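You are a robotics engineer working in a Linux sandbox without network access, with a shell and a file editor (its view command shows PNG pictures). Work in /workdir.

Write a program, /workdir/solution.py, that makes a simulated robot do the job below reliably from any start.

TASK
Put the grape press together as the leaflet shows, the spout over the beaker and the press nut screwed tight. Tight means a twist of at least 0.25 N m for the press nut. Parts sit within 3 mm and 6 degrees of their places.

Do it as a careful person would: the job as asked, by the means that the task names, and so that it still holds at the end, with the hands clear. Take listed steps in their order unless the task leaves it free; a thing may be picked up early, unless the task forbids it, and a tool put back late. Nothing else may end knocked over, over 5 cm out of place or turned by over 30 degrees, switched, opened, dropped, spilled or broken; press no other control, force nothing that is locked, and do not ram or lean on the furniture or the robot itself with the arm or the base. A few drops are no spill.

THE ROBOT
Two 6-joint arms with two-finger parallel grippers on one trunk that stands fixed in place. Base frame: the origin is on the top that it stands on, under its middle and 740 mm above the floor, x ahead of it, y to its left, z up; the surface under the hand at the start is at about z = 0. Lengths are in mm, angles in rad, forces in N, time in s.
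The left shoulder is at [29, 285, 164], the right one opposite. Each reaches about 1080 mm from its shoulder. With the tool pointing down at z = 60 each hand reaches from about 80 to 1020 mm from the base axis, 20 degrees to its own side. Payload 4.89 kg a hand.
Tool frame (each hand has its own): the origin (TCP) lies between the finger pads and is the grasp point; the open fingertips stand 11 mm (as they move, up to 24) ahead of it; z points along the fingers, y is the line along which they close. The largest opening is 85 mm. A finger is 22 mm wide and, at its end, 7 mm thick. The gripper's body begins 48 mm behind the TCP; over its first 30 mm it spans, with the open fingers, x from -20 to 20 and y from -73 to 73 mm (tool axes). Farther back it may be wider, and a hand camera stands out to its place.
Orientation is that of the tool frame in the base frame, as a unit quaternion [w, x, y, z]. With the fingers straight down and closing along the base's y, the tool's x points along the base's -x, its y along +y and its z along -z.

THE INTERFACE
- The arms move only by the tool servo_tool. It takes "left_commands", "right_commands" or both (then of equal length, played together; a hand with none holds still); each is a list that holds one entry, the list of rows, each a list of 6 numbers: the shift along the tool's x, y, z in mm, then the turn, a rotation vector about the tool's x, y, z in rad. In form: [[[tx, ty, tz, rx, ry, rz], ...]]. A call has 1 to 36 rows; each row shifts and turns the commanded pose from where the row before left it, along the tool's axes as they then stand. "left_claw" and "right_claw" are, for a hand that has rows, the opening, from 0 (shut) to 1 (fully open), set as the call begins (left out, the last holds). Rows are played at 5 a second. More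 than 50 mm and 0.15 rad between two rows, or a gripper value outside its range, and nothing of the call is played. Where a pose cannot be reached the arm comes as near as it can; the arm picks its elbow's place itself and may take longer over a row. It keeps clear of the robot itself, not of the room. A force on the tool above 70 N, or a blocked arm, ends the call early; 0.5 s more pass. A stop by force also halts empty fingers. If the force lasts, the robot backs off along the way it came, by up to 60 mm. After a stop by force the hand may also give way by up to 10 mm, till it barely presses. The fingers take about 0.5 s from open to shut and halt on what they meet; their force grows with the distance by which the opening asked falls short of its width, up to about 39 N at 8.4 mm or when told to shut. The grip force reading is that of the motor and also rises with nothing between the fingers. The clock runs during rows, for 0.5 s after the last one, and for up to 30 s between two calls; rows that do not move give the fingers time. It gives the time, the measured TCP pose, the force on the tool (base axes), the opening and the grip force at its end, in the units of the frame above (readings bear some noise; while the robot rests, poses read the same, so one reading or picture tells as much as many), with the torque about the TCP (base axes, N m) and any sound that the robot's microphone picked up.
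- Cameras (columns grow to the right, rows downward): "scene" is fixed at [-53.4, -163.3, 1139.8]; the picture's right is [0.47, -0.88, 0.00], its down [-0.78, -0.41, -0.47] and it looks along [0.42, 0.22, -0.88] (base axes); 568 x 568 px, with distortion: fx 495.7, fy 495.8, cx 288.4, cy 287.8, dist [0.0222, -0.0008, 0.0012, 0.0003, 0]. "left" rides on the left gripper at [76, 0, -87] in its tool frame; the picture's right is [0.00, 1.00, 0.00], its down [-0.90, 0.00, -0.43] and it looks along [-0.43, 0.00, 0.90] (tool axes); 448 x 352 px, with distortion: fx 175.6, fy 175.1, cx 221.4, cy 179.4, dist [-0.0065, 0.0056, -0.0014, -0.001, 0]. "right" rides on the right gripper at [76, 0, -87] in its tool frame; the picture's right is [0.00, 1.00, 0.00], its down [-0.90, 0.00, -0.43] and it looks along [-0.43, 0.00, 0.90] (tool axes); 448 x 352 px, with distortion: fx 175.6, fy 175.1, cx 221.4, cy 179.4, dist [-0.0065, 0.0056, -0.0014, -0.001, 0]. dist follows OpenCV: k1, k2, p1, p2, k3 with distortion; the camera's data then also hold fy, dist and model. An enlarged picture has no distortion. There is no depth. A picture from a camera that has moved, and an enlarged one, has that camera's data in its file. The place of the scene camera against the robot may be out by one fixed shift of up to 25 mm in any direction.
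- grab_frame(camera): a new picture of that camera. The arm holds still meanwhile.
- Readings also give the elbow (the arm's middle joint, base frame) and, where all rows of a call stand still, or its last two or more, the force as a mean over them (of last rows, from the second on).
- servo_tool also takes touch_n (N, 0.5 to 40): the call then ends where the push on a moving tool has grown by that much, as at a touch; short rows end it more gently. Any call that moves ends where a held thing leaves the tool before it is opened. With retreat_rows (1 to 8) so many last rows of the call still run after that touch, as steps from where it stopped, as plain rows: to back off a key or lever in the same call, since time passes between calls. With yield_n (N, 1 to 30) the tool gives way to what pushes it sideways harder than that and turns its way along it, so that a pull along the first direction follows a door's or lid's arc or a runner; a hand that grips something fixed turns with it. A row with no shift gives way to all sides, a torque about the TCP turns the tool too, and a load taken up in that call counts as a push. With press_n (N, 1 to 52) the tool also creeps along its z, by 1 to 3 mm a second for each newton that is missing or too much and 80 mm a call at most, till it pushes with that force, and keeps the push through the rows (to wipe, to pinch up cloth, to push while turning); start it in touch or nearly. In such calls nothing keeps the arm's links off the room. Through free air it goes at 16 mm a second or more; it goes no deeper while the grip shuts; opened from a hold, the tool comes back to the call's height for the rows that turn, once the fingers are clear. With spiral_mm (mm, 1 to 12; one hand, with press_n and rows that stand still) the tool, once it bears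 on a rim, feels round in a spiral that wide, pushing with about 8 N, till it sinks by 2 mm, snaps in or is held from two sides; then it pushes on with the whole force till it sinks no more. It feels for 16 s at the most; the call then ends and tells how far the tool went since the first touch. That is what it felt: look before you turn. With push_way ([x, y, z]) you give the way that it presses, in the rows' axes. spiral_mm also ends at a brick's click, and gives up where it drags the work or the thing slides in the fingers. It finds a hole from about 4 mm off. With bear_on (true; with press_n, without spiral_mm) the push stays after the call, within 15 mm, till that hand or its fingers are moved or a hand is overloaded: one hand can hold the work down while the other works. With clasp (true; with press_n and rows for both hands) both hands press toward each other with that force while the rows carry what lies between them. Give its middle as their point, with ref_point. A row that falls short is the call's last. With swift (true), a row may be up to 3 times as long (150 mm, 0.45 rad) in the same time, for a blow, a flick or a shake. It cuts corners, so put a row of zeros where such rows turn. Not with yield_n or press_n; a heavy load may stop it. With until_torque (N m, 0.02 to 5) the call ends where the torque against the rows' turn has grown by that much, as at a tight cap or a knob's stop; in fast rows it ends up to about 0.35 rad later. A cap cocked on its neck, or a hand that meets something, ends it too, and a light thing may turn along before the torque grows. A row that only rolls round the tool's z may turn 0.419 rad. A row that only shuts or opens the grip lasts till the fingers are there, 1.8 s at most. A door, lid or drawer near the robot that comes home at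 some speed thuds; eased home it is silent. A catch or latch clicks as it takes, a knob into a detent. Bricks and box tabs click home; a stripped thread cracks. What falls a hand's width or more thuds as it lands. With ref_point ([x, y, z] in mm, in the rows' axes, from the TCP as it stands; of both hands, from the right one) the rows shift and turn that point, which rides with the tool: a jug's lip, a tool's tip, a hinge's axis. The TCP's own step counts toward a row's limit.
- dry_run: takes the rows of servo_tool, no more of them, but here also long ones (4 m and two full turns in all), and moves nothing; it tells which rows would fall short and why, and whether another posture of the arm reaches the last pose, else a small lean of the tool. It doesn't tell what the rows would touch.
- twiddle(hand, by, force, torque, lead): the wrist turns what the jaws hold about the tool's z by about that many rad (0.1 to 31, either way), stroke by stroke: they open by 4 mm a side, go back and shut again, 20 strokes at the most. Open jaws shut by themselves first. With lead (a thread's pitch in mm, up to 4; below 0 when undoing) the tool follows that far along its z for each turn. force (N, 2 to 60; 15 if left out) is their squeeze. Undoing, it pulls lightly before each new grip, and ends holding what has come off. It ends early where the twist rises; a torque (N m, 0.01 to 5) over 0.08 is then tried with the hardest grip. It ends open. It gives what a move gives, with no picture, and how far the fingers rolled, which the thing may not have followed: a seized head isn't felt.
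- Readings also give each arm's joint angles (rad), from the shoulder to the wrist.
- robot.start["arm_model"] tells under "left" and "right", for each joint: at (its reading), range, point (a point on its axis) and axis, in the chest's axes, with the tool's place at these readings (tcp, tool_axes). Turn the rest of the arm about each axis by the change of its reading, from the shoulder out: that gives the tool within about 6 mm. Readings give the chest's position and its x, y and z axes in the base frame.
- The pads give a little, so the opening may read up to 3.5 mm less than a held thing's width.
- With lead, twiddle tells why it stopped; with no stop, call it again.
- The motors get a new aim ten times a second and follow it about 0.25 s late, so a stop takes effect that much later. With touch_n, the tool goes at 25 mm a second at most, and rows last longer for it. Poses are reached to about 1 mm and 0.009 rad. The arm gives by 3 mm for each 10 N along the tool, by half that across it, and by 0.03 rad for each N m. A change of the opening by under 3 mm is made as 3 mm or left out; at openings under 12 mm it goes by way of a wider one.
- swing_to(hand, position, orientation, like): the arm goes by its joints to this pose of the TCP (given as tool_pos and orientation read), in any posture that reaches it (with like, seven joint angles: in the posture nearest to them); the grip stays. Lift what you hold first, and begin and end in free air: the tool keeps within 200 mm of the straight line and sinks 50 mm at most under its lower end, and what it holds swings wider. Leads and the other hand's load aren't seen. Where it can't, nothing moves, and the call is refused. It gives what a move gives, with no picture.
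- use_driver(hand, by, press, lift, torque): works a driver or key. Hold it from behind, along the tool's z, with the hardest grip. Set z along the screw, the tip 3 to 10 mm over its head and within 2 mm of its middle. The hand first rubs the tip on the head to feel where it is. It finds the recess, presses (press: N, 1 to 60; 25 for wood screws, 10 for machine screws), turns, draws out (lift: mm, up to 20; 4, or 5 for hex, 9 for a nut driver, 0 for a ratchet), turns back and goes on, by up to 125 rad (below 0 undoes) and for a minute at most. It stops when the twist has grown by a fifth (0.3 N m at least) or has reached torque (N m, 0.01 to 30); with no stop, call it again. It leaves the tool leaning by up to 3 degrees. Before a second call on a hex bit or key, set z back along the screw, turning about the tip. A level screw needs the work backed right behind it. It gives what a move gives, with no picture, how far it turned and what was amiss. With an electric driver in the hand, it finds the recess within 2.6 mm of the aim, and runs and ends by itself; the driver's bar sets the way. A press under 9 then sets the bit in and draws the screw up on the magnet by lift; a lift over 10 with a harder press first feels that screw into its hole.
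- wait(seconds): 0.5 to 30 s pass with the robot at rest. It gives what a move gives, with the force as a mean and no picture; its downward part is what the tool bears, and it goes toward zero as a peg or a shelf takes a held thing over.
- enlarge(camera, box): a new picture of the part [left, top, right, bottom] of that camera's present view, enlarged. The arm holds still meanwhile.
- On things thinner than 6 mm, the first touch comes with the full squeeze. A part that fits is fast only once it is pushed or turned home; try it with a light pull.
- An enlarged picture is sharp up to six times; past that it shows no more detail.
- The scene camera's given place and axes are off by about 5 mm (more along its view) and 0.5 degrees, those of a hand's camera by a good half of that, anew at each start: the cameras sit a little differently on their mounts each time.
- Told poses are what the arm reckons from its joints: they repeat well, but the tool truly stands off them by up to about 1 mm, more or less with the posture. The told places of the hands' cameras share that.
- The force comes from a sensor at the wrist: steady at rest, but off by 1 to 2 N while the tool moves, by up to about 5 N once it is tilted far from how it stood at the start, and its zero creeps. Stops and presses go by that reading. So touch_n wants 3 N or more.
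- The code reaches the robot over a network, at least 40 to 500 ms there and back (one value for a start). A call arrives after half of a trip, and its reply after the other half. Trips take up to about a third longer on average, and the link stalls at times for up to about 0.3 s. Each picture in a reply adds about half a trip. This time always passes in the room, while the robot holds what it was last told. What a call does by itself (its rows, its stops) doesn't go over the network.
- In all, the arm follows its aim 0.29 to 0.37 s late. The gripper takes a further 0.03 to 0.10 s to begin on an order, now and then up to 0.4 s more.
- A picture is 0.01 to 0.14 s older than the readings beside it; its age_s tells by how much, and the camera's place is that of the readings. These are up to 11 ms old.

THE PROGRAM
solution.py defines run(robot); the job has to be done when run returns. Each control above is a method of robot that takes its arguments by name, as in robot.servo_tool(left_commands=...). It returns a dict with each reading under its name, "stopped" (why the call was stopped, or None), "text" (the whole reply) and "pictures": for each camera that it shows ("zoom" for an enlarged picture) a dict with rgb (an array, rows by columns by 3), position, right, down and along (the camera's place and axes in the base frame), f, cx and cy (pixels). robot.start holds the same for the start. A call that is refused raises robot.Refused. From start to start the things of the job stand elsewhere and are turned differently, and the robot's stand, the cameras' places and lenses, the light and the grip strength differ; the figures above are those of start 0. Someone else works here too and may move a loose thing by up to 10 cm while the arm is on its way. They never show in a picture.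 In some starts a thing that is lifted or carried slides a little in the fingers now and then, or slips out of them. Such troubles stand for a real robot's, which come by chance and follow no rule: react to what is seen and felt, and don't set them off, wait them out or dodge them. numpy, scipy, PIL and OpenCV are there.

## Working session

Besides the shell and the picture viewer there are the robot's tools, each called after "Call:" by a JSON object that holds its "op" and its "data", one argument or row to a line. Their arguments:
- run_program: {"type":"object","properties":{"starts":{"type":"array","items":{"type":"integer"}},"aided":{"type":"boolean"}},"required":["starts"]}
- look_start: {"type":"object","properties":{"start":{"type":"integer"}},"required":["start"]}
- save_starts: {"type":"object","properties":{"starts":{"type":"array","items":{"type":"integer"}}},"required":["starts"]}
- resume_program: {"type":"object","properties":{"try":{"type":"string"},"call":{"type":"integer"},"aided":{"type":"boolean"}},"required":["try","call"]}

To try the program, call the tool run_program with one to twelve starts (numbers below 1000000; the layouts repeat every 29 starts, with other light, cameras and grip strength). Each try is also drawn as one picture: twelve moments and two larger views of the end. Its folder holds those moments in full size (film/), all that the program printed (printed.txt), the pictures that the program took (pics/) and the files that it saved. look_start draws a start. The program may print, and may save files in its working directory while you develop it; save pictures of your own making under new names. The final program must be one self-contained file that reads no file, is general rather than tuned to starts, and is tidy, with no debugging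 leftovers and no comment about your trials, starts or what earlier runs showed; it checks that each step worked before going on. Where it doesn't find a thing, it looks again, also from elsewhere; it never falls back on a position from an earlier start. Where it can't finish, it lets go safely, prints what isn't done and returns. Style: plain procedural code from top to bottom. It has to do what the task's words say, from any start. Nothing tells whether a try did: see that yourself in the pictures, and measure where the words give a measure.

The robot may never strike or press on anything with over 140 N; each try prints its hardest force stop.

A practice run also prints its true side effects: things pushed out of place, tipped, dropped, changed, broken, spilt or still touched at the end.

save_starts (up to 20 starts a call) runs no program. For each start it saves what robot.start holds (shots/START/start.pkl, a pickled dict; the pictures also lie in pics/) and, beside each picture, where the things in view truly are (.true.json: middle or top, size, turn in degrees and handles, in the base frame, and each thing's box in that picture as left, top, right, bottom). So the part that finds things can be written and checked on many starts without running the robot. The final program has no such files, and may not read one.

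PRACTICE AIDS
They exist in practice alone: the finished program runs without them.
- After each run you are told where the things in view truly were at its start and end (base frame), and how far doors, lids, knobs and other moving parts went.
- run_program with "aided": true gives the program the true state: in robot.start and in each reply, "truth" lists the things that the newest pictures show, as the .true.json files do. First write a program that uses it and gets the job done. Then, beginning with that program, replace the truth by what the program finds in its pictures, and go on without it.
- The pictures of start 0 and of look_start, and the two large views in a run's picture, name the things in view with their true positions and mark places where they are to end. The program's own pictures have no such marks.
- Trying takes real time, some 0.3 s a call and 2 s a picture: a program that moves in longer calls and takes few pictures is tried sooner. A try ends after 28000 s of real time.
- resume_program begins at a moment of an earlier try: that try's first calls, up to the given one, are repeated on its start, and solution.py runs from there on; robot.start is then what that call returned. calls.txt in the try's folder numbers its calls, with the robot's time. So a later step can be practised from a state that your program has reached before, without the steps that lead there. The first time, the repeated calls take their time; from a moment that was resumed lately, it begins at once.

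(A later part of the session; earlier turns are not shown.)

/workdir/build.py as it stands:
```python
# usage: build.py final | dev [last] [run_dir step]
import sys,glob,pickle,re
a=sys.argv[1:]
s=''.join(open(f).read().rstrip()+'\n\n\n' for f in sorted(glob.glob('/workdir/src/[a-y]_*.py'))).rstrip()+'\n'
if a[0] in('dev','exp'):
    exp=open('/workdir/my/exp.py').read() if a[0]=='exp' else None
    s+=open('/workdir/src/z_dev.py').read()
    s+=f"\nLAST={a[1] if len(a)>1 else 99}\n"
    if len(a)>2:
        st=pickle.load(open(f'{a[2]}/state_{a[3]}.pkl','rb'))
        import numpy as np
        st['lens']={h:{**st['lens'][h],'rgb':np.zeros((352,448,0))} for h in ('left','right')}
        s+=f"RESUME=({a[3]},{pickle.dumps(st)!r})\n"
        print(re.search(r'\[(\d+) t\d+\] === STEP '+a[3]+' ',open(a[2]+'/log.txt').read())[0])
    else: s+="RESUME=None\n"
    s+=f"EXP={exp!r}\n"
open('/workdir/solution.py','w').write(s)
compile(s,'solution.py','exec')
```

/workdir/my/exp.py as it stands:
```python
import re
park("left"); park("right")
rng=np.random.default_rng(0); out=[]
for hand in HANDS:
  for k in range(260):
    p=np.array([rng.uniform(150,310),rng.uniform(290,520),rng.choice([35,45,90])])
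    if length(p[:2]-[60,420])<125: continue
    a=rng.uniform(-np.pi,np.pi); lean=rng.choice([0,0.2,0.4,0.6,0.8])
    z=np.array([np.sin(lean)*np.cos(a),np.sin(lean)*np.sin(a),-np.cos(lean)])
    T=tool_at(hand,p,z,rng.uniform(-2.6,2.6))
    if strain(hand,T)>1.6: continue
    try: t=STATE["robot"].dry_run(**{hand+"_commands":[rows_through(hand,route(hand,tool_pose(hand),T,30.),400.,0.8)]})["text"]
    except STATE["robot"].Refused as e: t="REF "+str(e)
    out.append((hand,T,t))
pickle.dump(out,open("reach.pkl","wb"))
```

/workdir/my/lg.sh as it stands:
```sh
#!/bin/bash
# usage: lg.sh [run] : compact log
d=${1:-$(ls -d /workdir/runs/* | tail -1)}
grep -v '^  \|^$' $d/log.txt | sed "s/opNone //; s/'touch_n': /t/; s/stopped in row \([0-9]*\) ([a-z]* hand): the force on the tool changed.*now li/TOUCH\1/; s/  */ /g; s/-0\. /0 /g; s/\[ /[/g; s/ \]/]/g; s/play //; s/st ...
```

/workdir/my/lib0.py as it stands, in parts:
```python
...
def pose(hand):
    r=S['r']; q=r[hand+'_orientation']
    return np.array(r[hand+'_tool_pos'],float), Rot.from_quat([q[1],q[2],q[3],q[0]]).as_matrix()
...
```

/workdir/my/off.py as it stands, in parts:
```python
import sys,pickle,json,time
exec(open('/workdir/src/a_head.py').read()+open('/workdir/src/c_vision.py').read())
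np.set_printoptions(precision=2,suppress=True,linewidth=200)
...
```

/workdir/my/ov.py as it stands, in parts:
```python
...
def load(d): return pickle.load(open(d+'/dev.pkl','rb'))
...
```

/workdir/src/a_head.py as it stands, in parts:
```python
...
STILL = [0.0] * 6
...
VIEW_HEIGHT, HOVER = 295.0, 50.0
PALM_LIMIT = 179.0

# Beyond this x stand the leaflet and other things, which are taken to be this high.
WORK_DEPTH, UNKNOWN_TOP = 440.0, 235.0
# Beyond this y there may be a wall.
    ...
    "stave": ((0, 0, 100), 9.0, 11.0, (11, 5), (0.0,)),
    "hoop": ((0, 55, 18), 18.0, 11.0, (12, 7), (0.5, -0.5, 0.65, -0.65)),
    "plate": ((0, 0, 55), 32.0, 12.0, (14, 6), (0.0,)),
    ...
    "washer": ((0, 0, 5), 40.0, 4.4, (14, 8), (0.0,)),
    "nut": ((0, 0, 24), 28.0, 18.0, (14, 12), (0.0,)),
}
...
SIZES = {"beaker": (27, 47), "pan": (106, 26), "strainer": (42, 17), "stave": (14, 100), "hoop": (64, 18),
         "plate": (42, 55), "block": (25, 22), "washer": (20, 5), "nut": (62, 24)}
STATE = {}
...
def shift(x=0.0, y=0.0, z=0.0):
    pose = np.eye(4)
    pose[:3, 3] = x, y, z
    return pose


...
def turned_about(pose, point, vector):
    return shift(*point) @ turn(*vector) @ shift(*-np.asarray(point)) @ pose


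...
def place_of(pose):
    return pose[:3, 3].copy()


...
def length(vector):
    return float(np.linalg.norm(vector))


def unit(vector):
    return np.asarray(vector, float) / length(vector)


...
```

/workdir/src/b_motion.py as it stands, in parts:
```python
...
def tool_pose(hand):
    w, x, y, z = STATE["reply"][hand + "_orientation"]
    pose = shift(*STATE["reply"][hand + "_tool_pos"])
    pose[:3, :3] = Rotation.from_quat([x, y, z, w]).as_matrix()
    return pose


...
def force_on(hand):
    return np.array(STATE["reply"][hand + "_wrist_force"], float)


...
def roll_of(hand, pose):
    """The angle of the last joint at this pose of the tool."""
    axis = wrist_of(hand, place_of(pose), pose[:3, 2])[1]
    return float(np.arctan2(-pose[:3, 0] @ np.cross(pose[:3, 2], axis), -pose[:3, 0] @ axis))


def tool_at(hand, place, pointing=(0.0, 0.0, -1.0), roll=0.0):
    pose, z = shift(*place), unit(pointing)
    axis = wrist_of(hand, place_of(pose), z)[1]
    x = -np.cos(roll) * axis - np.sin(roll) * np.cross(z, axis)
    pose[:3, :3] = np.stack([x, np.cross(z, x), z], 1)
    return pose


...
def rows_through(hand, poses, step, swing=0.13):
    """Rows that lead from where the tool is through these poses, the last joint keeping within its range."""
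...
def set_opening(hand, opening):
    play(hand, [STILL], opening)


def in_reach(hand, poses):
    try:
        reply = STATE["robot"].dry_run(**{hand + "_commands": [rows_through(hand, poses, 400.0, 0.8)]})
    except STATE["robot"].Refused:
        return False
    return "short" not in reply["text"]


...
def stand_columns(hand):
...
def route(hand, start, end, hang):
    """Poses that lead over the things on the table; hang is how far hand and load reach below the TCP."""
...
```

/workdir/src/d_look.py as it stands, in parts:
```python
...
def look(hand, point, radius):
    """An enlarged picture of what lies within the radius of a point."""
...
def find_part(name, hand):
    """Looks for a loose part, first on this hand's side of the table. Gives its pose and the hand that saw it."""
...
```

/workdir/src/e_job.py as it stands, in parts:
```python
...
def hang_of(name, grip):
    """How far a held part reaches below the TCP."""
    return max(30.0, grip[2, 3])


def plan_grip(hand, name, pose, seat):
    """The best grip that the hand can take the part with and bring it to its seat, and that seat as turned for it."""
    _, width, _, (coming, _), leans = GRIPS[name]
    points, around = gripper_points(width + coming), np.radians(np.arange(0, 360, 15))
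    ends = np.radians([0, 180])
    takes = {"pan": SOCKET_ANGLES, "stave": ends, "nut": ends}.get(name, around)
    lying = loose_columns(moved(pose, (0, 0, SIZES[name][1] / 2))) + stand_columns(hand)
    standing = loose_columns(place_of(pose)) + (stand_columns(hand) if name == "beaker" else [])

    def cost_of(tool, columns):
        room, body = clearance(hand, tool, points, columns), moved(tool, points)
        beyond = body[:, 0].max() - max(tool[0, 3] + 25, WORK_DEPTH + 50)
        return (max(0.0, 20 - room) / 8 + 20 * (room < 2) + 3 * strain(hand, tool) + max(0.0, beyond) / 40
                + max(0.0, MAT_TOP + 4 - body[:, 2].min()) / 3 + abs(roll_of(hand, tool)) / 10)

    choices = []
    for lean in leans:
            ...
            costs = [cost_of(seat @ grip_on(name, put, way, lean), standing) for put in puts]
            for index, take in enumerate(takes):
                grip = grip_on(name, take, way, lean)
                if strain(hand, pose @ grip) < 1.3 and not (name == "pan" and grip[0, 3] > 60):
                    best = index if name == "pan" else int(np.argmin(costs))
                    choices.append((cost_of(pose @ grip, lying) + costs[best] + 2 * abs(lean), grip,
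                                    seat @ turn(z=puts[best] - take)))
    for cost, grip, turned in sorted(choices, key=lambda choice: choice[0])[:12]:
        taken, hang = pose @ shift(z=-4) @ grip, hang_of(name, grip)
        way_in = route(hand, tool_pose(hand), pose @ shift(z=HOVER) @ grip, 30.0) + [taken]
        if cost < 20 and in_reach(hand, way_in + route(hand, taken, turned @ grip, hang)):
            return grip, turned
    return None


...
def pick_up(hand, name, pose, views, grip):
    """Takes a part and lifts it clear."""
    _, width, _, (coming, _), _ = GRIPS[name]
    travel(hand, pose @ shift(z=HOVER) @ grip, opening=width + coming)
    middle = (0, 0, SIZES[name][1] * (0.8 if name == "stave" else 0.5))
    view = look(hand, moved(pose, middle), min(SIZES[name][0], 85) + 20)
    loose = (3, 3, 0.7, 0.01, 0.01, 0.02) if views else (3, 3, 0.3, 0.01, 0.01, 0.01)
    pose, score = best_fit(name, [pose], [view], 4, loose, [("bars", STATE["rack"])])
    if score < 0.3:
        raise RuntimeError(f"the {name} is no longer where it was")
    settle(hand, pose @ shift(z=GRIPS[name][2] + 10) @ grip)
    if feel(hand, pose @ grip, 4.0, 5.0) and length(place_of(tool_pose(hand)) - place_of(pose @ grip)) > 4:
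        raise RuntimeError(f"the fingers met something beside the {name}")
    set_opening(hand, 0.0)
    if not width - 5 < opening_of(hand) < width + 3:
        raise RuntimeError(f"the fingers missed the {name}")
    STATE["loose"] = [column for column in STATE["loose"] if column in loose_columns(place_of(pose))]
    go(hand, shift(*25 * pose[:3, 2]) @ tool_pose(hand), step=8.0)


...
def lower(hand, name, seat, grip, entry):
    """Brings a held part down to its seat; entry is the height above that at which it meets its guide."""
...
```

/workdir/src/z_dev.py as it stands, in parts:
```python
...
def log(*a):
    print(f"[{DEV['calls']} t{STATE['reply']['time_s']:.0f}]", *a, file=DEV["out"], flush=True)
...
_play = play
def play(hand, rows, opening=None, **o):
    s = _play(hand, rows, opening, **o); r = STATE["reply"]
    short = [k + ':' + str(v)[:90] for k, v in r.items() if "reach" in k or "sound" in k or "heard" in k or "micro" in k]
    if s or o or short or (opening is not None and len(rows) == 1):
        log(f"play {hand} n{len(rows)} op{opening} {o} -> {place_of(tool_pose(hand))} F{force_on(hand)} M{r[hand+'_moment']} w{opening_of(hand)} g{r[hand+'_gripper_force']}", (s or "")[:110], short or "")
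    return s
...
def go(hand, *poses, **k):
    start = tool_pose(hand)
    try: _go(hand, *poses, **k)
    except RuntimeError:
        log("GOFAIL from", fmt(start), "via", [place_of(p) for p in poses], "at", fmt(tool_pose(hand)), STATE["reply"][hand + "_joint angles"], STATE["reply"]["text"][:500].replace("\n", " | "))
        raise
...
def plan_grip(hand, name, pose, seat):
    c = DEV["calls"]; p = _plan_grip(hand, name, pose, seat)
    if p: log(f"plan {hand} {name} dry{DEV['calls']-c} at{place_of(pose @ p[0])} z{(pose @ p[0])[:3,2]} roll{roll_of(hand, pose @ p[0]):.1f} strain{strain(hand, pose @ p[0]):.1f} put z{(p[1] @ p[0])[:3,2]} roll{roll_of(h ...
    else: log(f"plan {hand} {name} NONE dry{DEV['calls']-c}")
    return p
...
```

```bash
cd /workdir && python3 - <<'E'
def sub(f,a,b):
    s=open(f).read(); assert a in s,(f,a); open(f,'w').write(s.replace(a,b))
sub('src/a_head.py',"(0.5, -0.5, 0.65, -0.65)","(0.5, 0.65, 0.8, -0.5)")
sub('src/a_head.py',"PALM_LIMIT = 179.0\n","PALM_LIMIT = 179.0\n# The foot of each arm has a collar of this radius and top, under which a flat part can lie.\nCOLLAR = (104.0, 80.0)\n")
sub('src/e_job.py',"+ stand_columns(hand)\n    standing","+ stand_columns(hand)\n    lying += [(*shoulder[:2], *COLLAR) for shoulder in STATE[\"shoulder\"].values()]\n    standing")
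sub('src/e_job.py','''[:12]:
        taken, hang = pose @ shift(z=-4) @ grip, hang_of(name, grip)
        way_in = route(hand, tool_pose(hand), pose @ shift(z=HOVER) @ grip, 30.0) + [taken]
        if cost < 20 and in_reach(hand, way_in + route(hand, taken, turned @ grip, hang)):
''','''[:50]:
        taken, hang = pose @ shift(z=-3) @ grip, hang_of(name, grip)
        way_in = route(hand, tool_pose(hand), pose @ shift(z=HOVER) @ grip, 30.0)
        way_in += [shift(-5, y) @ taken for y in (-5, 5)]
        if cost < 20 and in_reach(hand, way_in + route(hand, taken, turned @ grip, hang)):
''')
sub('src/e_job.py','''    go(hand, shift(*25 * pose[:3, 2]) @ tool_pose(hand), step=8.0)
''','''    up = pose[:3, 2]
    for shoulder in STATE["shoulder"].values():
        out = (place_of(pose) - shoulder) * [1, 1, 0]
        under = COLLAR[0] + 6 + SIZES[name][0] - length(out)
        if under > 0:
            raised = shift(*2 * up) @ tool_pose(hand)
            go(hand, raised, shift(*under * unit(out - (out @ up) * up)) @ raised, step=3.0)
    go(hand, shift(*25 * up) @ tool_pose(hand), step=8.0)
''')
E
python3 build.py dev 19 runs/017_start0 14
```

```text
[222 t601] === STEP 14 
```

Call:
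{"op": "resume_program", "data": {
  "try": "017_start0",
  "call": 388
}}

```text
start 0: the program ran to its end; ended at 884 s after 206 calls; force stops 0; side effects: none; picture: runs/024_start0/film.png
truly, at the start (base frame, mm): press stand middle [350.0, 70.0, 112.0], turned -90.0 degrees; juice pan middle [403.0, 500.0, 27.0], turned 178.0 degrees; top hoop middle [210.0, 463.0, 22.0], turned -22.0 degrees; enamel beaker middle [454.0, 240.0, 38.0], turned -94.0 degrees; thrust washer middle [229.0, 323.0, 25.0], turned -94.0 degrees; stave middle [453.0, -102.0, 64.0], turned -90.0 degrees; stave middle [453.0, -158.0, 64.0], turned -90.0 degrees; stave middle [454.0, -214.0, 64.0], turned -90.0 degrees; stave middle [454.0, -270.0, 64.0], turned -90.0 degrees; stave middle [454.0, -326.0, 64.0], turned -90.0 degrees; stave middle [508.0, -101.0, 64.0], turned -90.0 degrees; stave middle [508.0, -157.0, 64.0], turned -90.0 degrees; stave middle [509.0, -213.0, 64.0], turned -90.0 degrees; stave middle [509.0, -269.0, 64.0], turned -90.0 degrees; stave middle [509.0, -325.0, 64.0], turned -90.0 degrees; strainer disc middle [358.0, -129.0, 23.0], turned -90.0 degrees
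truly, at the end (base frame, mm): press stand middle [350.0, 70.0, 112.0], turned -90.0 degrees; juice pan middle [375.0, 69.0, 87.0], turned -90.0 degrees; top hoop middle [389.0, 70.0, 173.0], turned -86.0 degrees; enamel beaker middle [264.0, 70.0, 39.0], turned -102.0 degrees; thrust washer middle [390.0, 70.0, 202.0], turned -124.0 degrees; stave middle [347.0, 100.0, 129.0], turned -125.0 degrees; stave middle [373.0, 119.0, 129.0], turned -162.0 degrees; stave middle [406.0, 119.0, 129.0], turned 162.0 degrees; stave middle [432.0, 100.0, 129.0], turned 127.0 degrees; stave middle [442.0, 70.0, 129.0], turned 91.0 degrees; stave middle [432.0, 38.0, 129.0], turned -126.0 degrees; stave middle [406.0, 20.0, 129.0], turned -162.0 degrees; stave middle [374.0, 19.0, 129.0], turned 162.0 degrees; stave middle [347.0, 38.0, 129.0], turned -53.0 degrees; stave middle [337.0, 69.0, 129.0], turned 91.0 degrees; strainer disc middle [390.0, 70.0, 92.0], turned -23.0 degrees
```

```bash
cd /workdir && my/lg.sh | cut -c1-200
```

```text
[0 t599] === STEP 14 hoop 0
[7 t610] fit#0 hoop v[1] s0.89 [212.2 461.8 12.7] tilt11.7 d[1.3 1.5 -1.3] rv[-6.4 -9.8 -0.2]
[10 t615] fit#1 hoop v[1, 2] s0.86 [212.2 461.8 11.9] tilt11.8 d[-0.1 0.1 -0.9] rv[-0.1 0 9.6]
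[20 t615] plan left hoop dry10 at[225.1 412.6 47.4] z[-0.6 -0.2 -0.8] roll0.4 strain1.1 put z[-0.4 0.6 -0.7] roll0.1
[23 t625] fit#2 hoop v[3] s0.92 [212.3 461.4 12.4] tilt11.5 d[0.1 -0.5 0.4] rv[0 0.4 -0.1]
[26 t630] settle n3 [-0.5 0.5 0.5] [-3.1 -1.4 3.1]
[27 t632] left n6 {t5.0} -> [225.1 411.5 47.5] F[-1.7 0.6 -0.6] w29.6 g0.1 
[28 t633] left n1 op0.0 {} -> [225.1 411.8 47.5] F[-1.3 0.8 -0.9] w19.5 g38.6 
[34 t643] fit#3 hoop inhand v[4] s0.84 [-13.9 54.8 24.9] tilt135.1 d[1.2 -0.2 -0.3] rv[0 1. -0.]
[37 t648] settle n3 [0.5 0.5 -0.4] [3. -3.5 1.3]
[38 t651] left n11 {t5.0} -> [349.4 30.5 191.] F[-1.1 1.9 -1.5] w19.5 g38.5 TOUCH11
[39 t652] left n1 op25.0 {} -> [349.5 30.5 190.9] F[-1.1 2.3 -1.1] w24.8 g0.2 
[47 t660] fit#4 hoop v[5, 6] s0.86 [388.8 69.4 163.4] tilt0.5 d[-0.8 -1. 0.] rv[-0.2 -0.4 0.]
[47 t660] === STEP 15 plate 0
[53 t670] fit#5 plate v[8] s0.98 [359.7 -274.6 13.5] tilt0.1 d[0.7 0 -0.5] rv[0 -0.1 0]
[57 t675] fit#6 plate v[8, 9] s0.90 [359.8 -274.3 14.] tilt0.1 d[0.1 0.3 0.5] rv[0. -0.1 -0.5]
[58 t675] plan right plate dry1 at[359.6 -274.3 80.5] z[0. 0 -1.] roll0.1 strain0.0 put z[0. 0. -1.] roll-0.0
[60 t680] fit#7 plate v[10] s0.94 [359.7 -274.7 13.6] tilt0.1 d[-0.1 -0.4 -0.4] rv[0 0. -0.]
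[63 t684] settle n3 [0.2 -0.5 0.1] [2.3 1.3 2.9]
[64 t686] right n6 {t5.0} -> [359.7 -274.2 79.6] F[0.3 -0.3 -0.1] w46.1 g0.0 
[65 t688] right n1 op0.0 {} -> [359.6 -274.1 79.7] F[-0.3 0.8 0.] w33.3 g38.3 
[70 t695] fit#8 plate inhand v[11] s0.85 [-0.2 -0.1 66.1] tilt179.9 d[0.2 -0.1 0.4] rv[-0.1 0 0]
[71 t697] settle n1 [-0.3 0.4 0.1] [-0.2 -2.4 1.6]
[72 t700] right n10 {t5.0} -> [390.2 70.5 275.8] F[0.5 -0.6 -2.7] w33.3 g38.6 
[73 t705] right n10 {t10.0} -> [390.4 69.7 179.1] F[0.6 -0.2 -2.9] w33.3 g38.8 
[74 t706] right n1 op38.0 {} -> [390.4 69.7 179.2] F[0.5 -0.2 -0.6] w37.6 g0.0 
[82 t714] fit#9 plate v[12, 13] s0.85 [390.1 69.8 100.2] tilt0.1 d[-0.8 0.2 1.3] rv[0.1 0. 0.]
[82 t714] === STEP 16 block 0
[88 t723] fit#10 block v[15] s0.95 [261.3 -369.5 12.4] tilt29.4 d[-0.6 10.1 -1.6] rv[29.4 1.3 -4.7]
[91 t727] fit#11 block v[15, 16] s0.77 [261.4 -369.4 11.6] tilt29.4 d[0.1 -0.3 -0.8] rv[0 0 12.9]
[106 t727] plan right block dry15 at[263.3 -381.1 37.6] z[-0.3 0.1 -1.] roll-1.5 strain0.6 put z[-0.3 -0.3 -0.9] roll-0.0
[109 t738] fit#12 block v[17] s0.95 [261.2 -369.6 11.5] tilt29.6 d[-0.2 -0.3 0.] rv[0.2 -0.3 -0.2]
[110 t740] settle n1 [-0.1 0.4 0.2] [2.5 -2.4 2.1]
[111 t742] right n6 {t5.0} -> [263. -382.1 37.2] F[0.3 -0.9 0.5] w64.3 g0.1 
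[112 t743] right n1 op0.0 {} -> [263. -382.2 37.2] F[0.2 -0.7 0.3] w49.6 g38.8 
[117 t752] fit#13 block inhand v[18] s0.86 [-10.2 0. 27.] tilt156.2 d[0.4 0.4 -0.3] rv[-1.4 1.3 0.]
[120 t756] settle n3 [-0.4 0.3 -0.4] [-0.2 -4.1 -4.5]
[121 t759] right n10 {t5.0} -> [391.1 71.3 239.5] F[0.8 -0.5 -0.4] w49.3 g37.8 
[122 t762] right n6 {t10.0} -> [391.7 71.5 187.6] F[1.2 -0.3 -0.7] w49.3 g37.7 
[123 t764] right n6 {t4.0} -> [391.9 71.1 183.8] F[1. -0.6 0.5] w49.3 g38.1 TOUCH5
[124 t765] right n1 op56.0 {} -> [391.8 71.1 183.8] F[0.7 -0.6 0.3] w56.0 g0.0 
[132 t772] fit#14 block v[19, 20] s0.78 [391.2 70.4 155.6] tilt0.2 d[0.5 0.2 1.7] rv[0. 0.3 0.]
[132 t772] === STEP 17 block 1
[137 t781] fit#15 block v[22] s0.93 [519.3 -390.5 0.3] tilt0.6 d[6.1 -1.3 -13.7] rv[-0.6 0.1 0.]
[140 t784] fit#16 block v[22, 23] s0.74 [519.3 -390.1 1.] tilt0.3 d[-0.1 0.5 0.7] rv[0.8 -0.4 0.9]
[141 t784] plan right block dry1 at[519.1 -390.1 30.1] z[0. 0. -1.] roll0.8 strain0.0 put z[0. 0. -1.] roll-0.0
[144 t792] fit#17 block v[24] s0.82 [519.3 -389.9 0.1] tilt0.3 d[0.1 0.1 -0.9] rv[-0.1 0. 0]
[147 t796] settle n3 [0. -0.3 0.2] [-3. -7.6 3.]
[148 t798] right n7 {t5.0} -> [519.4 -390.1 28.7] F[0.8 -0.4 0.6] w64.0 g0.1 
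[149 t800] right n1 op0.0 {} -> [519.3 -390.1 28.8] F[0.8 -0.3 0.1] w50.4 g38.4 
[154 t810] fit#18 block inhand v[25] s0.91 [0.2 0 28.9] tilt179.8 d[-0.1 0.1 0.2] rv[0.2 0 0.]
[157 t814] settle n3 [0.8 0.1 -0.1] [-2.5 7.1 -2.9]
[158 t816] right n10 {t5.0} -> [390.5 69.6 239.1] F[0. 0. -1.1] w50.4 g38.4 
[159 t818] right n3 {t10.0} -> [390.6 69.7 209.7] F[0.7 -0.1 -0.2] w50.4 g38.6 
[160 t820] right n6 {t4.0} -> [390.2 70.7 206.2] F[0.9 -0.3 0.] w50.4 g38.9 TOUCH6
[161 t822] right n1 op56.0 {} -> [390.1 70.6 206.2] F[0.7 -0.4 -0.3] w56.3 g0.1 
[169 t829] fit#19 block v[26, 27] s0.80 [390.2 70.8 177.] tilt0.2 d[0.7 0.2 1.] rv[-0.1 0.1 -0.1]
[169 t829] === STEP 18 washer 0
[175 t838] fit#20 washer v[29] s0.99 [230.6 321.5 22.] tilt0.0 d[-0.6 -1.4 0.] rv[0. 0 0.]
[178 t841] fit#21 washer v[29, 30] s0.87 [230.6 321.5 22.1] tilt0.3 d[0. 0 0.1] rv[0.2 -0.2 -0.2]
[178 t841] plan left washer NONE dry0
[180 t846] plan right washer dry1 at[230.5 321.4 45.4] z[0. 0. -1.] roll-0.1 strain0.0 put z[0. 0. -1.] roll-0.0
[183 t853] fit#22 washer v[31] s0.85 [231.5 323. 22.2] tilt0.4 d[0.8 1.6 0.1] rv[0. 0. 0.]
[186 t857] settle n3 [0.1 -0.2 0.1] [-0.6 6.9 -0.1]
[187 t859] right n4 {t5.0} -> [231.4 322.6 45.1] F[0.7 -0.5 -0.5] w54.4 g0.0 
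[188 t860] right n1 op0.0 {} -> [231.3 322.7 45.5] F[0.8 -0.3 -0.3] w40.8 g38.2 
[193 t868] fit#23 washer inhand v[32] s0.75 [-0.1 0. 23.2] tilt179.5 d[0. 0.1 0.1] rv[-0.5 0.2 0.]
[194 t870] settle n1 [-0.2 0.5 -0.1] [2.5 4.3 -2.9]
[195 t872] right n10 {t5.0} -> [391. 69.5 232.8] F[0.7 -0.5 -0.7] w40.8 g38.4 
[196 t873] right n1 {t10.0} -> [390.3 70.6 226.2] F[1. -0.5 -0.8] w40.8 g38.3 
[197 t875] right n7 {t4.0} -> [390.4 69.4 222.6] F[0.8 -0.3 -0.3] w40.8 g38.7 TOUCH6
[198 t876] right n1 op48.0 {} -> [390.5 69.5 222.6] F[0.9 0.2 -0.4] w48.3 g0.1 
[206 t884] fit#24 washer v[33, 34] s0.86 [390.9 70. 198.3] tilt0.9 d[0.3 0. 0.4] rv[0.8 0.2 0.]
[206 t884] end; real 341 s
```

```bash
cd /workdir && python3 - <<'E'
import pickle,numpy as np
st=pickle.load(open('runs/024_start0/state_18.pkl','rb'))
T=np.eye(4);T[2,3]=199; st['fitted'].append(('washer',T))
st['loose']=[c for c in st['loose'] if np.hypot(c[0]-230,c[1]-321)>25]
pickle.dump(st,open('runs/024_start0/state_19.pkl','wb'))
open('runs/024_start0/log.txt','a').write('[206 t884] === STEP 19 nut\n')
E
cat > my/exp.py <<'E'
name="nut"
hand,pose,views=find_part(name,"left")
grip,seat=plan_grip(hand,name,pose,STATE["stand"][hand]@shift(z=220))
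pick_up(hand,name,pose,views,grip)
lower(hand,name,seat,grip,5.0)
axis=place_of(STATE["stand"][hand])
def stroke(step,**o):
    T=tool_pose(hand); a=1.6-roll_of(hand,T)
    rows=rows_through(hand,[turned_about(T,axis,(0,0,-b)) for b in np.linspace(0,a,5)[1:]],40.,step)
    return play(hand,rows,**o)
for k in range(12):
    s=stroke(0.13,press_n=4,until_torque=0.2)
    log("roll",roll_of(hand,tool_pose(hand)))
    if k==0: log(STATE["reply"]["text"][-400:])
    if s: log(s); break
    set_opening(hand,40.); T=tool_pose(hand)
    if k in(0,3): look(hand,(*axis[:2],T[2,3]-15),70)
    back=tool_at(hand,(*axis[:2],T[2,3]),roll=roll_of(hand,T)-np.pi)
    go(hand,shift(z=22)@T); go(hand,shift(z=22)@back); go(hand,back,step=10.)
    set_opening(hand,0.)
look(hand,(*axis[:2],T[2,3]-15),70)
E
python3 build.py exp 0 runs/024_start0 19
```

```text
[206 t884] === STEP 19 
```

Call:
{"op": "resume_program", "data": {
  "try": "024_start0",
  "call": 594
}}

```text
start 0: the program ran to its end; ended at 915 s after 19 calls; force stops 0; side effects: grape nut is still touched; picture: runs/025_start0/film.png
truly, at the start (base frame, mm): press stand middle [350.0, 70.0, 112.0], turned -90.0 degrees; juice pan middle [403.0, 500.0, 27.0], turned 178.0 degrees; top hoop middle [210.0, 463.0, 22.0], turned -22.0 degrees; enamel beaker middle [454.0, 240.0, 38.0], turned -94.0 degrees; thrust washer middle [229.0, 323.0, 25.0], turned -94.0 degrees; stave middle [453.0, -102.0, 64.0], turned -90.0 degrees; stave middle [453.0, -158.0, 64.0], turned -90.0 degrees; stave middle [454.0, -214.0, 64.0], turned -90.0 degrees; stave middle [454.0, -270.0, 64.0], turned -90.0 degrees; stave middle [454.0, -326.0, 64.0], turned -90.0 degrees; stave middle [508.0, -101.0, 64.0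], turned -90.0 degrees; stave middle [508.0, -157.0, 64.0], turned -90.0 degrees; stave middle [509.0, -213.0, 64.0], turned -90.0 degrees; stave middle [509.0, -269.0, 64.0], turned -90.0 degrees; stave middle [509.0, -325.0, 64.0], turned -90.0 degrees; strainer disc middle [358.0, -129.0, 23.0], turned -90.0 degrees
truly, at the end (base frame, mm): press stand middle [350.0, 70.0, 112.0], turned -90.0 degrees; juice pan middle [375.0, 69.0, 87.0], turned -90.0 degrees; top hoop middle [390.0, 70.0, 173.0], turned -88.0 degrees; enamel beaker middle [264.0, 70.0, 39.0], turned -102.0 degrees; thrust washer middle [389.0, 70.0, 202.0], turned -124.0 degrees; stave middle [347.0, 100.0, 129.0], turned -125.0 degrees; stave middle [373.0, 119.0, 129.0], turned -162.0 degrees; stave middle [406.0, 119.0, 129.0], turned 162.0 degrees; stave middle [432.0, 100.0, 129.0], turned 127.0 degrees; stave middle [442.0, 70.0, 129.0], turned 91.0 degrees; stave middle [432.0, 38.0, 129.0], turned -126.0 degrees; stave middle [406.0, 20.0, 129.0], turned -162.0 degrees; stave middle [374.0, 19.0, 129.0], turned 162.0 degrees; stave middle [347.0, 38.0, 129.0], turned -53.0 degrees; stave middle [337.0, 69.0, 129.0], turned 91.0 degrees; strainer disc middle [390.0, 70.0, 92.0], turned -23.0 degrees
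EXC ~~~^^^^^^^^^^^^^^^^
  File "<string>", line 4, in <module>
  File "solution.py", line 976, in pick_up
    raise RuntimeError(f"the fingers missed the {name}")
RuntimeError: the fingers missed the nut
```

```bash
cd /workdir && grep -v "op40\|op0.0" runs/025_start0/log.txt | sed 's/opNone//; s/  */ /g' | cut -c1-330
```

```text
[7 t894] fit#0 nut v[1] s0.87 [338.4 247.6 12.9] tilt1.1 d[-0.6 0.5 -1.1] rv[-0.3 1.2 67.7]
[10 t898] fit#1 nut v[1, 2] s0.77 [338.6 247.7 14.1] tilt1.4 d[ 0.1 -0.1 1.2] rv[ 0.2 0.2 -0.1]
[11 t898] plan left nut dry1 at[339.1 248.2 43.9] z[-0. -0. -1.] roll-1.3 strain0.0 put z[-0. -0. -1.] roll-0.0
[14 t907] fit#2 nut v[3] s0.86 [338.8 247.7 14.5] tilt1.0 d[ 0.1 -0.2 0.4] rv[-0.5 -0.3 0.2]
[17 t911] settle n3 [ 0.4 -0.4 0.1] [-5.4 -0.3 7.2]
[18 t914] play left n8 {'touch_n': 5.0} -> [338.4 248.1 44.8] F[ 0.9 0.7 -1.3] M[-0.1, 0.12, 0.0] w42.4 g0.1 
[19 t915] Traceback (most recent call last):
 File "solution.py", line 1186, in run
 if EXP: exec(EXP, globals())
 ~~~~^^^^^^^^^^^^^^^^
 File "<string>", line 4, in <module>
 File "solution.py", line 976, in pick_up
 raise RuntimeError(f"the fingers missed the {name}")
RuntimeError: the fingers missed the nut

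[19 t915] end; real 34 s
```

```bash
cd /workdir && grep "op0.0" runs/025_start0/log.txt; python3 my/ov.py runs/025_start0 3 1 1 2; python3 -c "
import cv2,numpy as np
a=cv2.imread('/workdir/my/v.png');b=cv2.imread('/workdir/runs/025_start0/film.png')[600:,640:];b=cv2.copyMakeBorder(b,0,0,0,a.shape[1]-b.shape[1],0);cv2.imwrite('/workdir/my/v.png',np.vstack([a,b]))"
```

```text
[19 t915] play left n1 op0.0 {} -> [338.3 248.1  45. ] F[-0.7  0.6 -0.5] M[-0.11, 0.01, 0.0] w32.0 g38.6  
```

View /workdir/my/v.png

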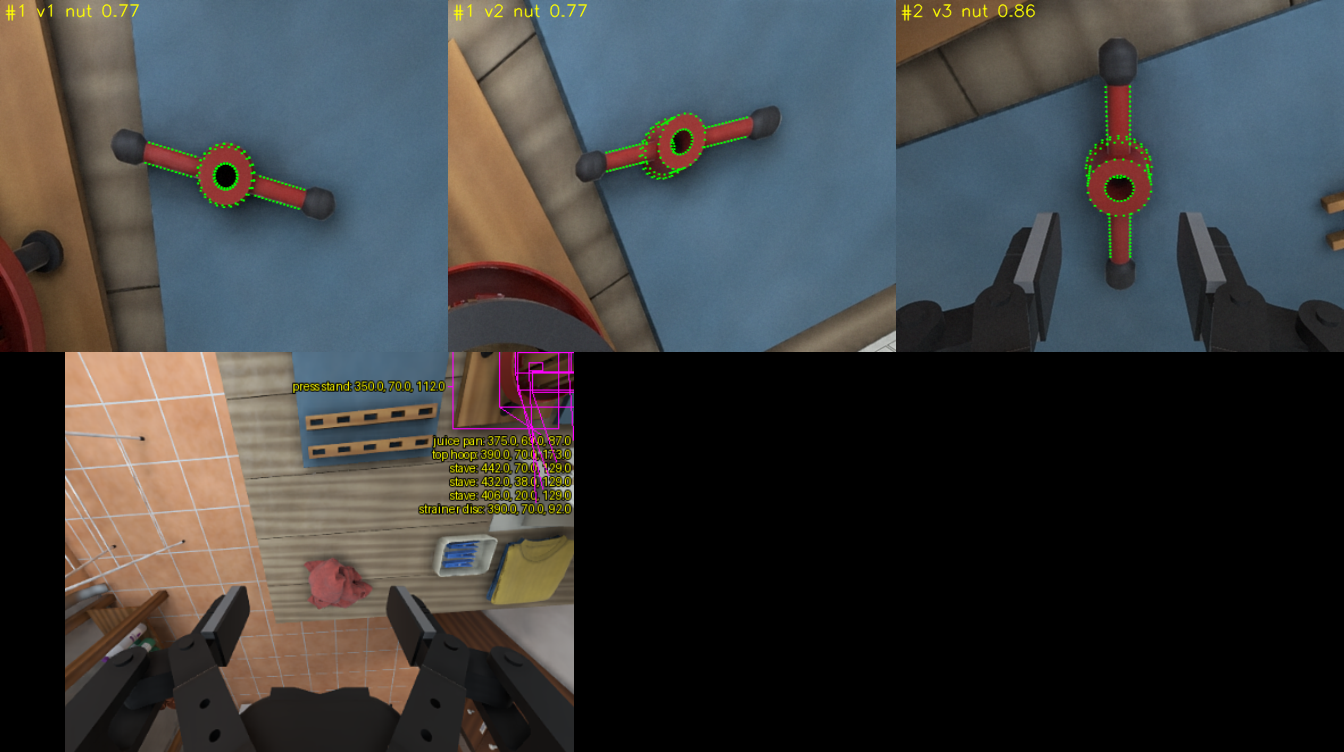

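```bash
cd /workdir && sed -i 's/"nut": ((0, 0, 24), 28.0, 18.0, (14, 12), (0.0,)),/"nut": ((0, 0, 24), 30.0, 14.0, (14, 10), (0.0,)),/' src/a_head.py && python3 build.py exp 0 runs/024_start0 19
```

```text
[206 t884] === STEP 19 
```

Call:
{"op": "resume_program", "data": {
  "try": "024_start0",
  "call": 594
}}

```text
start 0: the program ran to its end; ended at 1141 s after 100 calls; force stops 0; side effects: grape nut is still touched; picture: runs/026_start0/film.png
truly, at the start (base frame, mm): press stand middle [350.0, 70.0, 112.0], turned -90.0 degrees; juice pan middle [403.0, 500.0, 27.0], turned 178.0 degrees; top hoop middle [210.0, 463.0, 22.0], turned -22.0 degrees; enamel beaker middle [454.0, 240.0, 38.0], turned -94.0 degrees; thrust washer middle [229.0, 323.0, 25.0], turned -94.0 degrees; stave middle [453.0, -102.0, 64.0], turned -90.0 degrees; stave middle [453.0, -158.0, 64.0], turned -90.0 degrees; stave middle [454.0, -214.0, 64.0], turned -90.0 degrees; stave middle [454.0, -270.0, 64.0], turned -90.0 degrees; stave middle [454.0, -326.0, 64.0], turned -90.0 degrees; stave middle [508.0, -101.0, 64.0], turned -90.0 degrees; stave middle [508.0, -157.0, 64.0], turned -90.0 degrees; stave middle [509.0, -213.0, 64.0], turned -90.0 degrees; stave middle [509.0, -269.0, 64.0], turned -90.0 degrees; stave middle [509.0, -325.0, 64.0], turned -90.0 degrees; strainer disc middle [358.0, -129.0, 23.0], turned -90.0 degrees
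truly, at the end (base frame, mm): press stand middle [350.0, 70.0, 112.0], turned -90.0 degrees; juice pan middle [375.0, 69.0, 87.0], turned -90.0 degrees; top hoop middle [391.0, 70.0, 173.0], turned -88.0 degrees; enamel beaker middle [264.0, 70.0, 39.0], turned -102.0 degrees; thrust washer middle [389.0, 70.0, 202.0], turned -124.0 degrees; stave middle [347.0, 100.0, 129.0], turned -125.0 degrees; stave middle [373.0, 119.0, 129.0], turned -162.0 degrees; stave middle [406.0, 119.0, 129.0], turned 162.0 degrees; stave middle [432.0, 100.0, 129.0], turned 127.0 degrees; stave middle [442.0, 69.0, 129.0], turned 91.0 degrees; stave middle [433.0, 38.0, 129.0], turned -126.0 degrees; stave middle [406.0, 20.0, 129.0], turned -162.0 degrees; stave middle [374.0, 19.0, 129.0], turned 162.0 degrees; stave middle [348.0, 38.0, 129.0], turned -53.0 degrees; stave middle [337.0, 69.0, 129.0], turned 91.0 degrees; strainer disc middle [390.0, 70.0, 92.0], turned -23.0 degrees
```

```bash
cd /workdir && grep -v "op40\|settle" runs/026_start0/log.txt | tail -n +5 | sed "s/opNone//; s/  */ /g; s/{'press_n.*}//; s/play left//" | cut -c1-330
```

```text
[15 t909]  n6 {'touch_n': 5.0} -> [338.9 248.3 48.3] F[-0.7 0.9 -0.9] M[-0.14, -0.11, 0.02] w44.5 g0.0 
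[16 t911]  n1 op0.0 {} -> [339. 248.3 48.4] F[-0.9 1.1 -0.7] M[-0.16, -0.11, 0.01] w31.2 g38.6 
[21 t920] fit#3 nut inhand v[4] s0.75 [-0.4 -0.2 38.6] tilt179.9 d[ 0.4 -0.2 -5. ] rv[-0. 0.1 -0.1]
[25 t926]  n7 {'touch_n': 5.0} -> [390. 70.3 255.2] F[ 0. 0.5 -2.2] M[-0.12, 0.0, 0.0] w30.4 g38.8 
[26 t930]  n16  -> [390. 69.6 252.4] F[-6.5 2.2 2.1] M[-0.08, -0.06, 0.06] w30.4 g38.7 
[26 t930] roll 1.6104423949589481
[26 t930] 3]
right_wrist_force: [0.6, 0.4, -0.9]
right_moment: [-0.01, 0.12, 0.01]
right_gripper_width: 85.1
right_gripper_force: 0.0
right_joint angles: [-0.103, 0.113, 0.0, 1.215, 1.332, 1.566, -0.023]
right_elbow: [109.1, -418.1, 586.1]
left joints allow a turn about the tool's z of: [1.396, -4.538]
chest position: [-0.3, -0.2, 164.1]
chest axes: [[1.0, 0.0, 0.0001], [0.0, 1.0, 0.0], [-0.0001, 0.0, 1.0]]
[32 t942]  n1 op0.0 {} -> [390.1 69.4 252.2] F[-2.2 1.6 0.1] M[-0.07, 0.01, 0.03] w30.4 g39.0 
[33 t948]  n25  -> [389.9 69.6 251.4] F[-1. 1.5 3.7] M[-0.13, 0.01, 0.05] w30.4 g38.8 
[33 t948] roll 1.5895521830077803
[38 t960]  n1 op0.0 {} -> [390.1 69.2 251.4] F[-0.4 1.3 -0.6] M[-0.16, 0.0, 0.01] w30.4 g39.3 
[39 t966]  n28  -> [389.9 69.7 250.4] F[-0.5 1.4 4.4] M[-0.15, 0.0, 0.05] w30.4 g38.6 
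[39 t966] roll 1.596335990387588
[44 t978]  n1 op0.0 {} -> [390. 69.3 250.1] F[ 0. 0.5 -0.6] M[-0.06, 0.06, 0.02] w30.4 g38.8 
[45 t984]  n28  -> [389.9 69.7 249.3] F[-2.4 4.6 5.5] M[-0.12, 0.0, 0.06] w30.4 g38.8 
[45 t984] roll 1.5938752610292553
[51 t996]  n1 op0.0 {} -> [389.7 68.9 249.8] F[-2.7 3. 0. ] M[-0.17, 0.03, 0.0] w30.4 g39.0 
[52 t1003]  n28  -> [390.2 69.8 249.2] F[-3.1 4.8 2.3] M[-0.11, -0.03, 0.05] w30.4 g38.9 
[52 t1003] roll 1.5919774072008217
[57 t1015]  n1 op0.0 {} -> [390.1 69.6 249.2] F[-1.7 1.9 -0.8] M[-0.12, -0.03, 0.02] w30.4 g38.6 
[58 t1021]  n28  -> [390. 69.5 248.2] F[-1.6 1.6 4.6] M[-0.11, 0.04, 0.07] w30.4 g38.5 
[58 t1021] roll 1.602600571632037
[63 t1033]  n1 op0.0 {} -> [390. 69.6 248.8] F[-1. 1.8 0.2] M[-0.19, -0.02, 0.01] w30.4 g38.8 
[64 t1039]  n28  -> [390. 69.4 247.9] F[-1. 1.5 2.4] M[-0.14, 0.01, 0.06] w30.4 g39.0 
[64 t1039] roll 1.599705941524221
[69 t1050]  n1 op0.0 {} -> [389.9 69.4 246.9] F[-2.2 2.4 0.3] M[-0.12, 0.03, 0.01] w30.4 g38.9 
[70 t1057]  n28  -> [389.9 69.7 246.1] F[-1.9 1.2 4.2] M[-0.03, -0.04, 0.06] w30.4 g38.7 
[70 t1057] roll 1.5938752610292553
[75 t1069]  n1 op0.0 {} -> [389.8 69.3 246.3] F[-2.2 2.3 0.5] M[-0.1, 0.02, 0.02] w30.4 g39.0 
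[76 t1075]  n28  -> [390.2 69.8 245.6] F[-3.8 4.4 5.1] M[-0.05, -0.07, 0.05] w30.4 g38.9 
[76 t1075] roll 1.592441916675429
[81 t1087]  n1 op0.0 {} -> [390.2 69.5 246.1] F[-1. 1. -1.] M[-0.1, -0.06, 0.01] w30.4 g38.9 
[82 t1093]  n28  -> [390.1 69.5 245.3] F[-0.8 1.7 3.7] M[-0.05, 0.26, 0.03] w30.4 g38.7 
[82 t1093] roll 1.6031886239174797
[87 t1105]  n1 op0.0 {} -> [390. 69.5 244.4] F[0.1 1.3 1.2] M[-0.1, 0.18, -0.02] w30.4 g39.3 
[88 t1111]  n28  -> [390.4 69.6 243.6] F[1.9 2.7 2. ] M[-0.16, -0.18, 0.06] w30.4 g38.7 
[88 t1111] roll 1.6093131902631843
[93 t1122]  n1 op0.0 {} -> [390.2 69.5 243.1] F[-0.8 1.2 -0.6] M[-0.16, -0.14, 0.0] w30.4 g38.5 
[94 t1129]  n28  -> [390.1 69.7 242.3] F[-2.6 2.3 4.5] M[-0.15, -0.05, 0.05] w30.4 g38.6 
[94 t1129] roll 1.601796833148598
[99 t1140]  n1 op0.0 {} -> [389.8 69.5 242.6] F[-1.4 0.4 1.1] M[-0.08, -0.15, -0.03] w30.4 g38.8 
[100 t1140] end; real 660 s
```

```bash
cd /workdir && cat > my/exp.py <<'E'
hand="left"
def st(t):
    r=STATE["reply"]; log("ST",t,round(roll_of(hand,tool_pose(hand)),3),tool_pose(hand)[2,3],"Mz",r["left_moment"][2],"Fz",force_on(hand)[2],r["stopped"])
for k in range(6):
    s=_play(hand,[[0,0,0,0,0,0.05]]*10,press_n=3,until_torque=0.12); st(k)
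    if s: break
if s:
  for k in range(10):
    _play(hand,[[0,0,0,0,0,0.04],STILL,STILL]); st("step")
    if abs(STATE["reply"]["left_moment"][2])>0.6: break
look(hand,(390,70,215),70)
E
python3 build.py exp 0 runs/024_start0 19
```

```text
[206 t884] === STEP 19 
```

Call:
{"op": "resume_program", "data": {
  "try": "026_start0",
  "call": 694
}}

```text
start 0: the program ran to its end; ended at 1168 s after 14 calls; force stops 0; side effects: grape nut is still touched; picture: runs/027_start0/film.png
truly, at the start (base frame, mm): press stand middle [350.0, 70.0, 112.0], turned -90.0 degrees; juice pan middle [403.0, 500.0, 27.0], turned 178.0 degrees; top hoop middle [210.0, 463.0, 22.0], turned -22.0 degrees; enamel beaker middle [454.0, 240.0, 38.0], turned -94.0 degrees; thrust washer middle [229.0, 323.0, 25.0], turned -94.0 degrees; stave middle [453.0, -102.0, 64.0], turned -90.0 degrees; stave middle [453.0, -158.0, 64.0], turned -90.0 degrees; stave middle [454.0, -214.0, 64.0], turned -90.0 degrees; stave middle [454.0, -270.0, 64.0], turned -90.0 degrees; stave middle [454.0, -326.0, 64.0], turned -90.0 degrees; stave middle [508.0, -101.0, 64.0], turned -90.0 degrees; stave middle [508.0, -157.0, 64.0], turned -90.0 degrees; stave middle [509.0, -213.0, 64.0], turned -90.0 degrees; stave middle [509.0, -269.0, 64.0], turned -90.0 degrees; stave middle [509.0, -325.0, 64.0], turned -90.0 degrees; strainer disc middle [358.0, -129.0, 23.0], turned -90.0 degrees
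truly, at the end (base frame, mm): press stand middle [350.0, 70.0, 112.0], turned -90.0 degrees; juice pan middle [375.0, 69.0, 87.0], turned -90.0 degrees; top hoop middle [391.0, 70.0, 173.0], turned -88.0 degrees; enamel beaker middle [264.0, 70.0, 39.0], turned -102.0 degrees; thrust washer middle [389.0, 70.0, 201.0], turned -124.0 degrees; stave middle [347.0, 100.0, 129.0], turned -125.0 degrees; stave middle [373.0, 119.0, 129.0], turned -162.0 degrees; stave middle [406.0, 119.0, 129.0], turned 162.0 degrees; stave middle [432.0, 100.0, 129.0], turned 127.0 degrees; stave middle [442.0, 69.0, 129.0], turned 91.0 degrees; stave middle [433.0, 38.0, 129.0], turned -126.0 degrees; stave middle [406.0, 20.0, 129.0], turned -162.0 degrees; stave middle [374.0, 19.0, 129.0], turned 162.0 degrees; stave middle [348.0, 38.0, 129.0], turned -53.0 degrees; stave middle [337.0, 69.0, 129.0], turned 91.0 degrees; strainer disc middle [390.0, 70.0, 91.0], turned -23.0 degrees
```

```bash
cd /workdir; cut -c1-250 runs/027_start0/log.txt
```

```text
[1 t1144] ST 0 -1.037 238.7 Mz 0.06 Fz 3.6 None
[2 t1147] ST 1 -0.539 238.6 Mz 0.04 Fz 4.3 None
[3 t1150] ST 2 -0.04 238.3 Mz 0.06 Fz 3.4 None
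[4 t1153] ST 3 0.45 238.2 Mz 0.1 Fz 3.0 None
[5 t1156] ST 4 0.947 238.7 Mz 0.19 Fz 3.0 None
[6 t1157] ST 5 1.049 238.7 Mz -0.26 Fz -0.3 stopped in row 3 (left hand): the torque grew by the amount asked; the commanded pose is now the measured one
[7 t1159] ST step 1.069 238.8 Mz 0.31 Fz -0.9 None
[8 t1160] ST step 1.108 238.8 Mz 0.37 Fz -0.6 None
[9 t1162] ST step 1.147 238.8 Mz 0.39 Fz -1.0 None
[10 t1163] ST step 1.186 238.8 Mz 0.4 Fz -1.4 None
[11 t1164] ST step 1.227 238.8 Mz 0.5 Fz -1.0 None
[12 t1166] ST step 1.265 238.8 Mz 0.55 Fz -1.3 None
[13 t1167] ST step 1.298 238.8 Mz 0.62 Fz -1.0 None
[14 t1167] end; real 149 s
```

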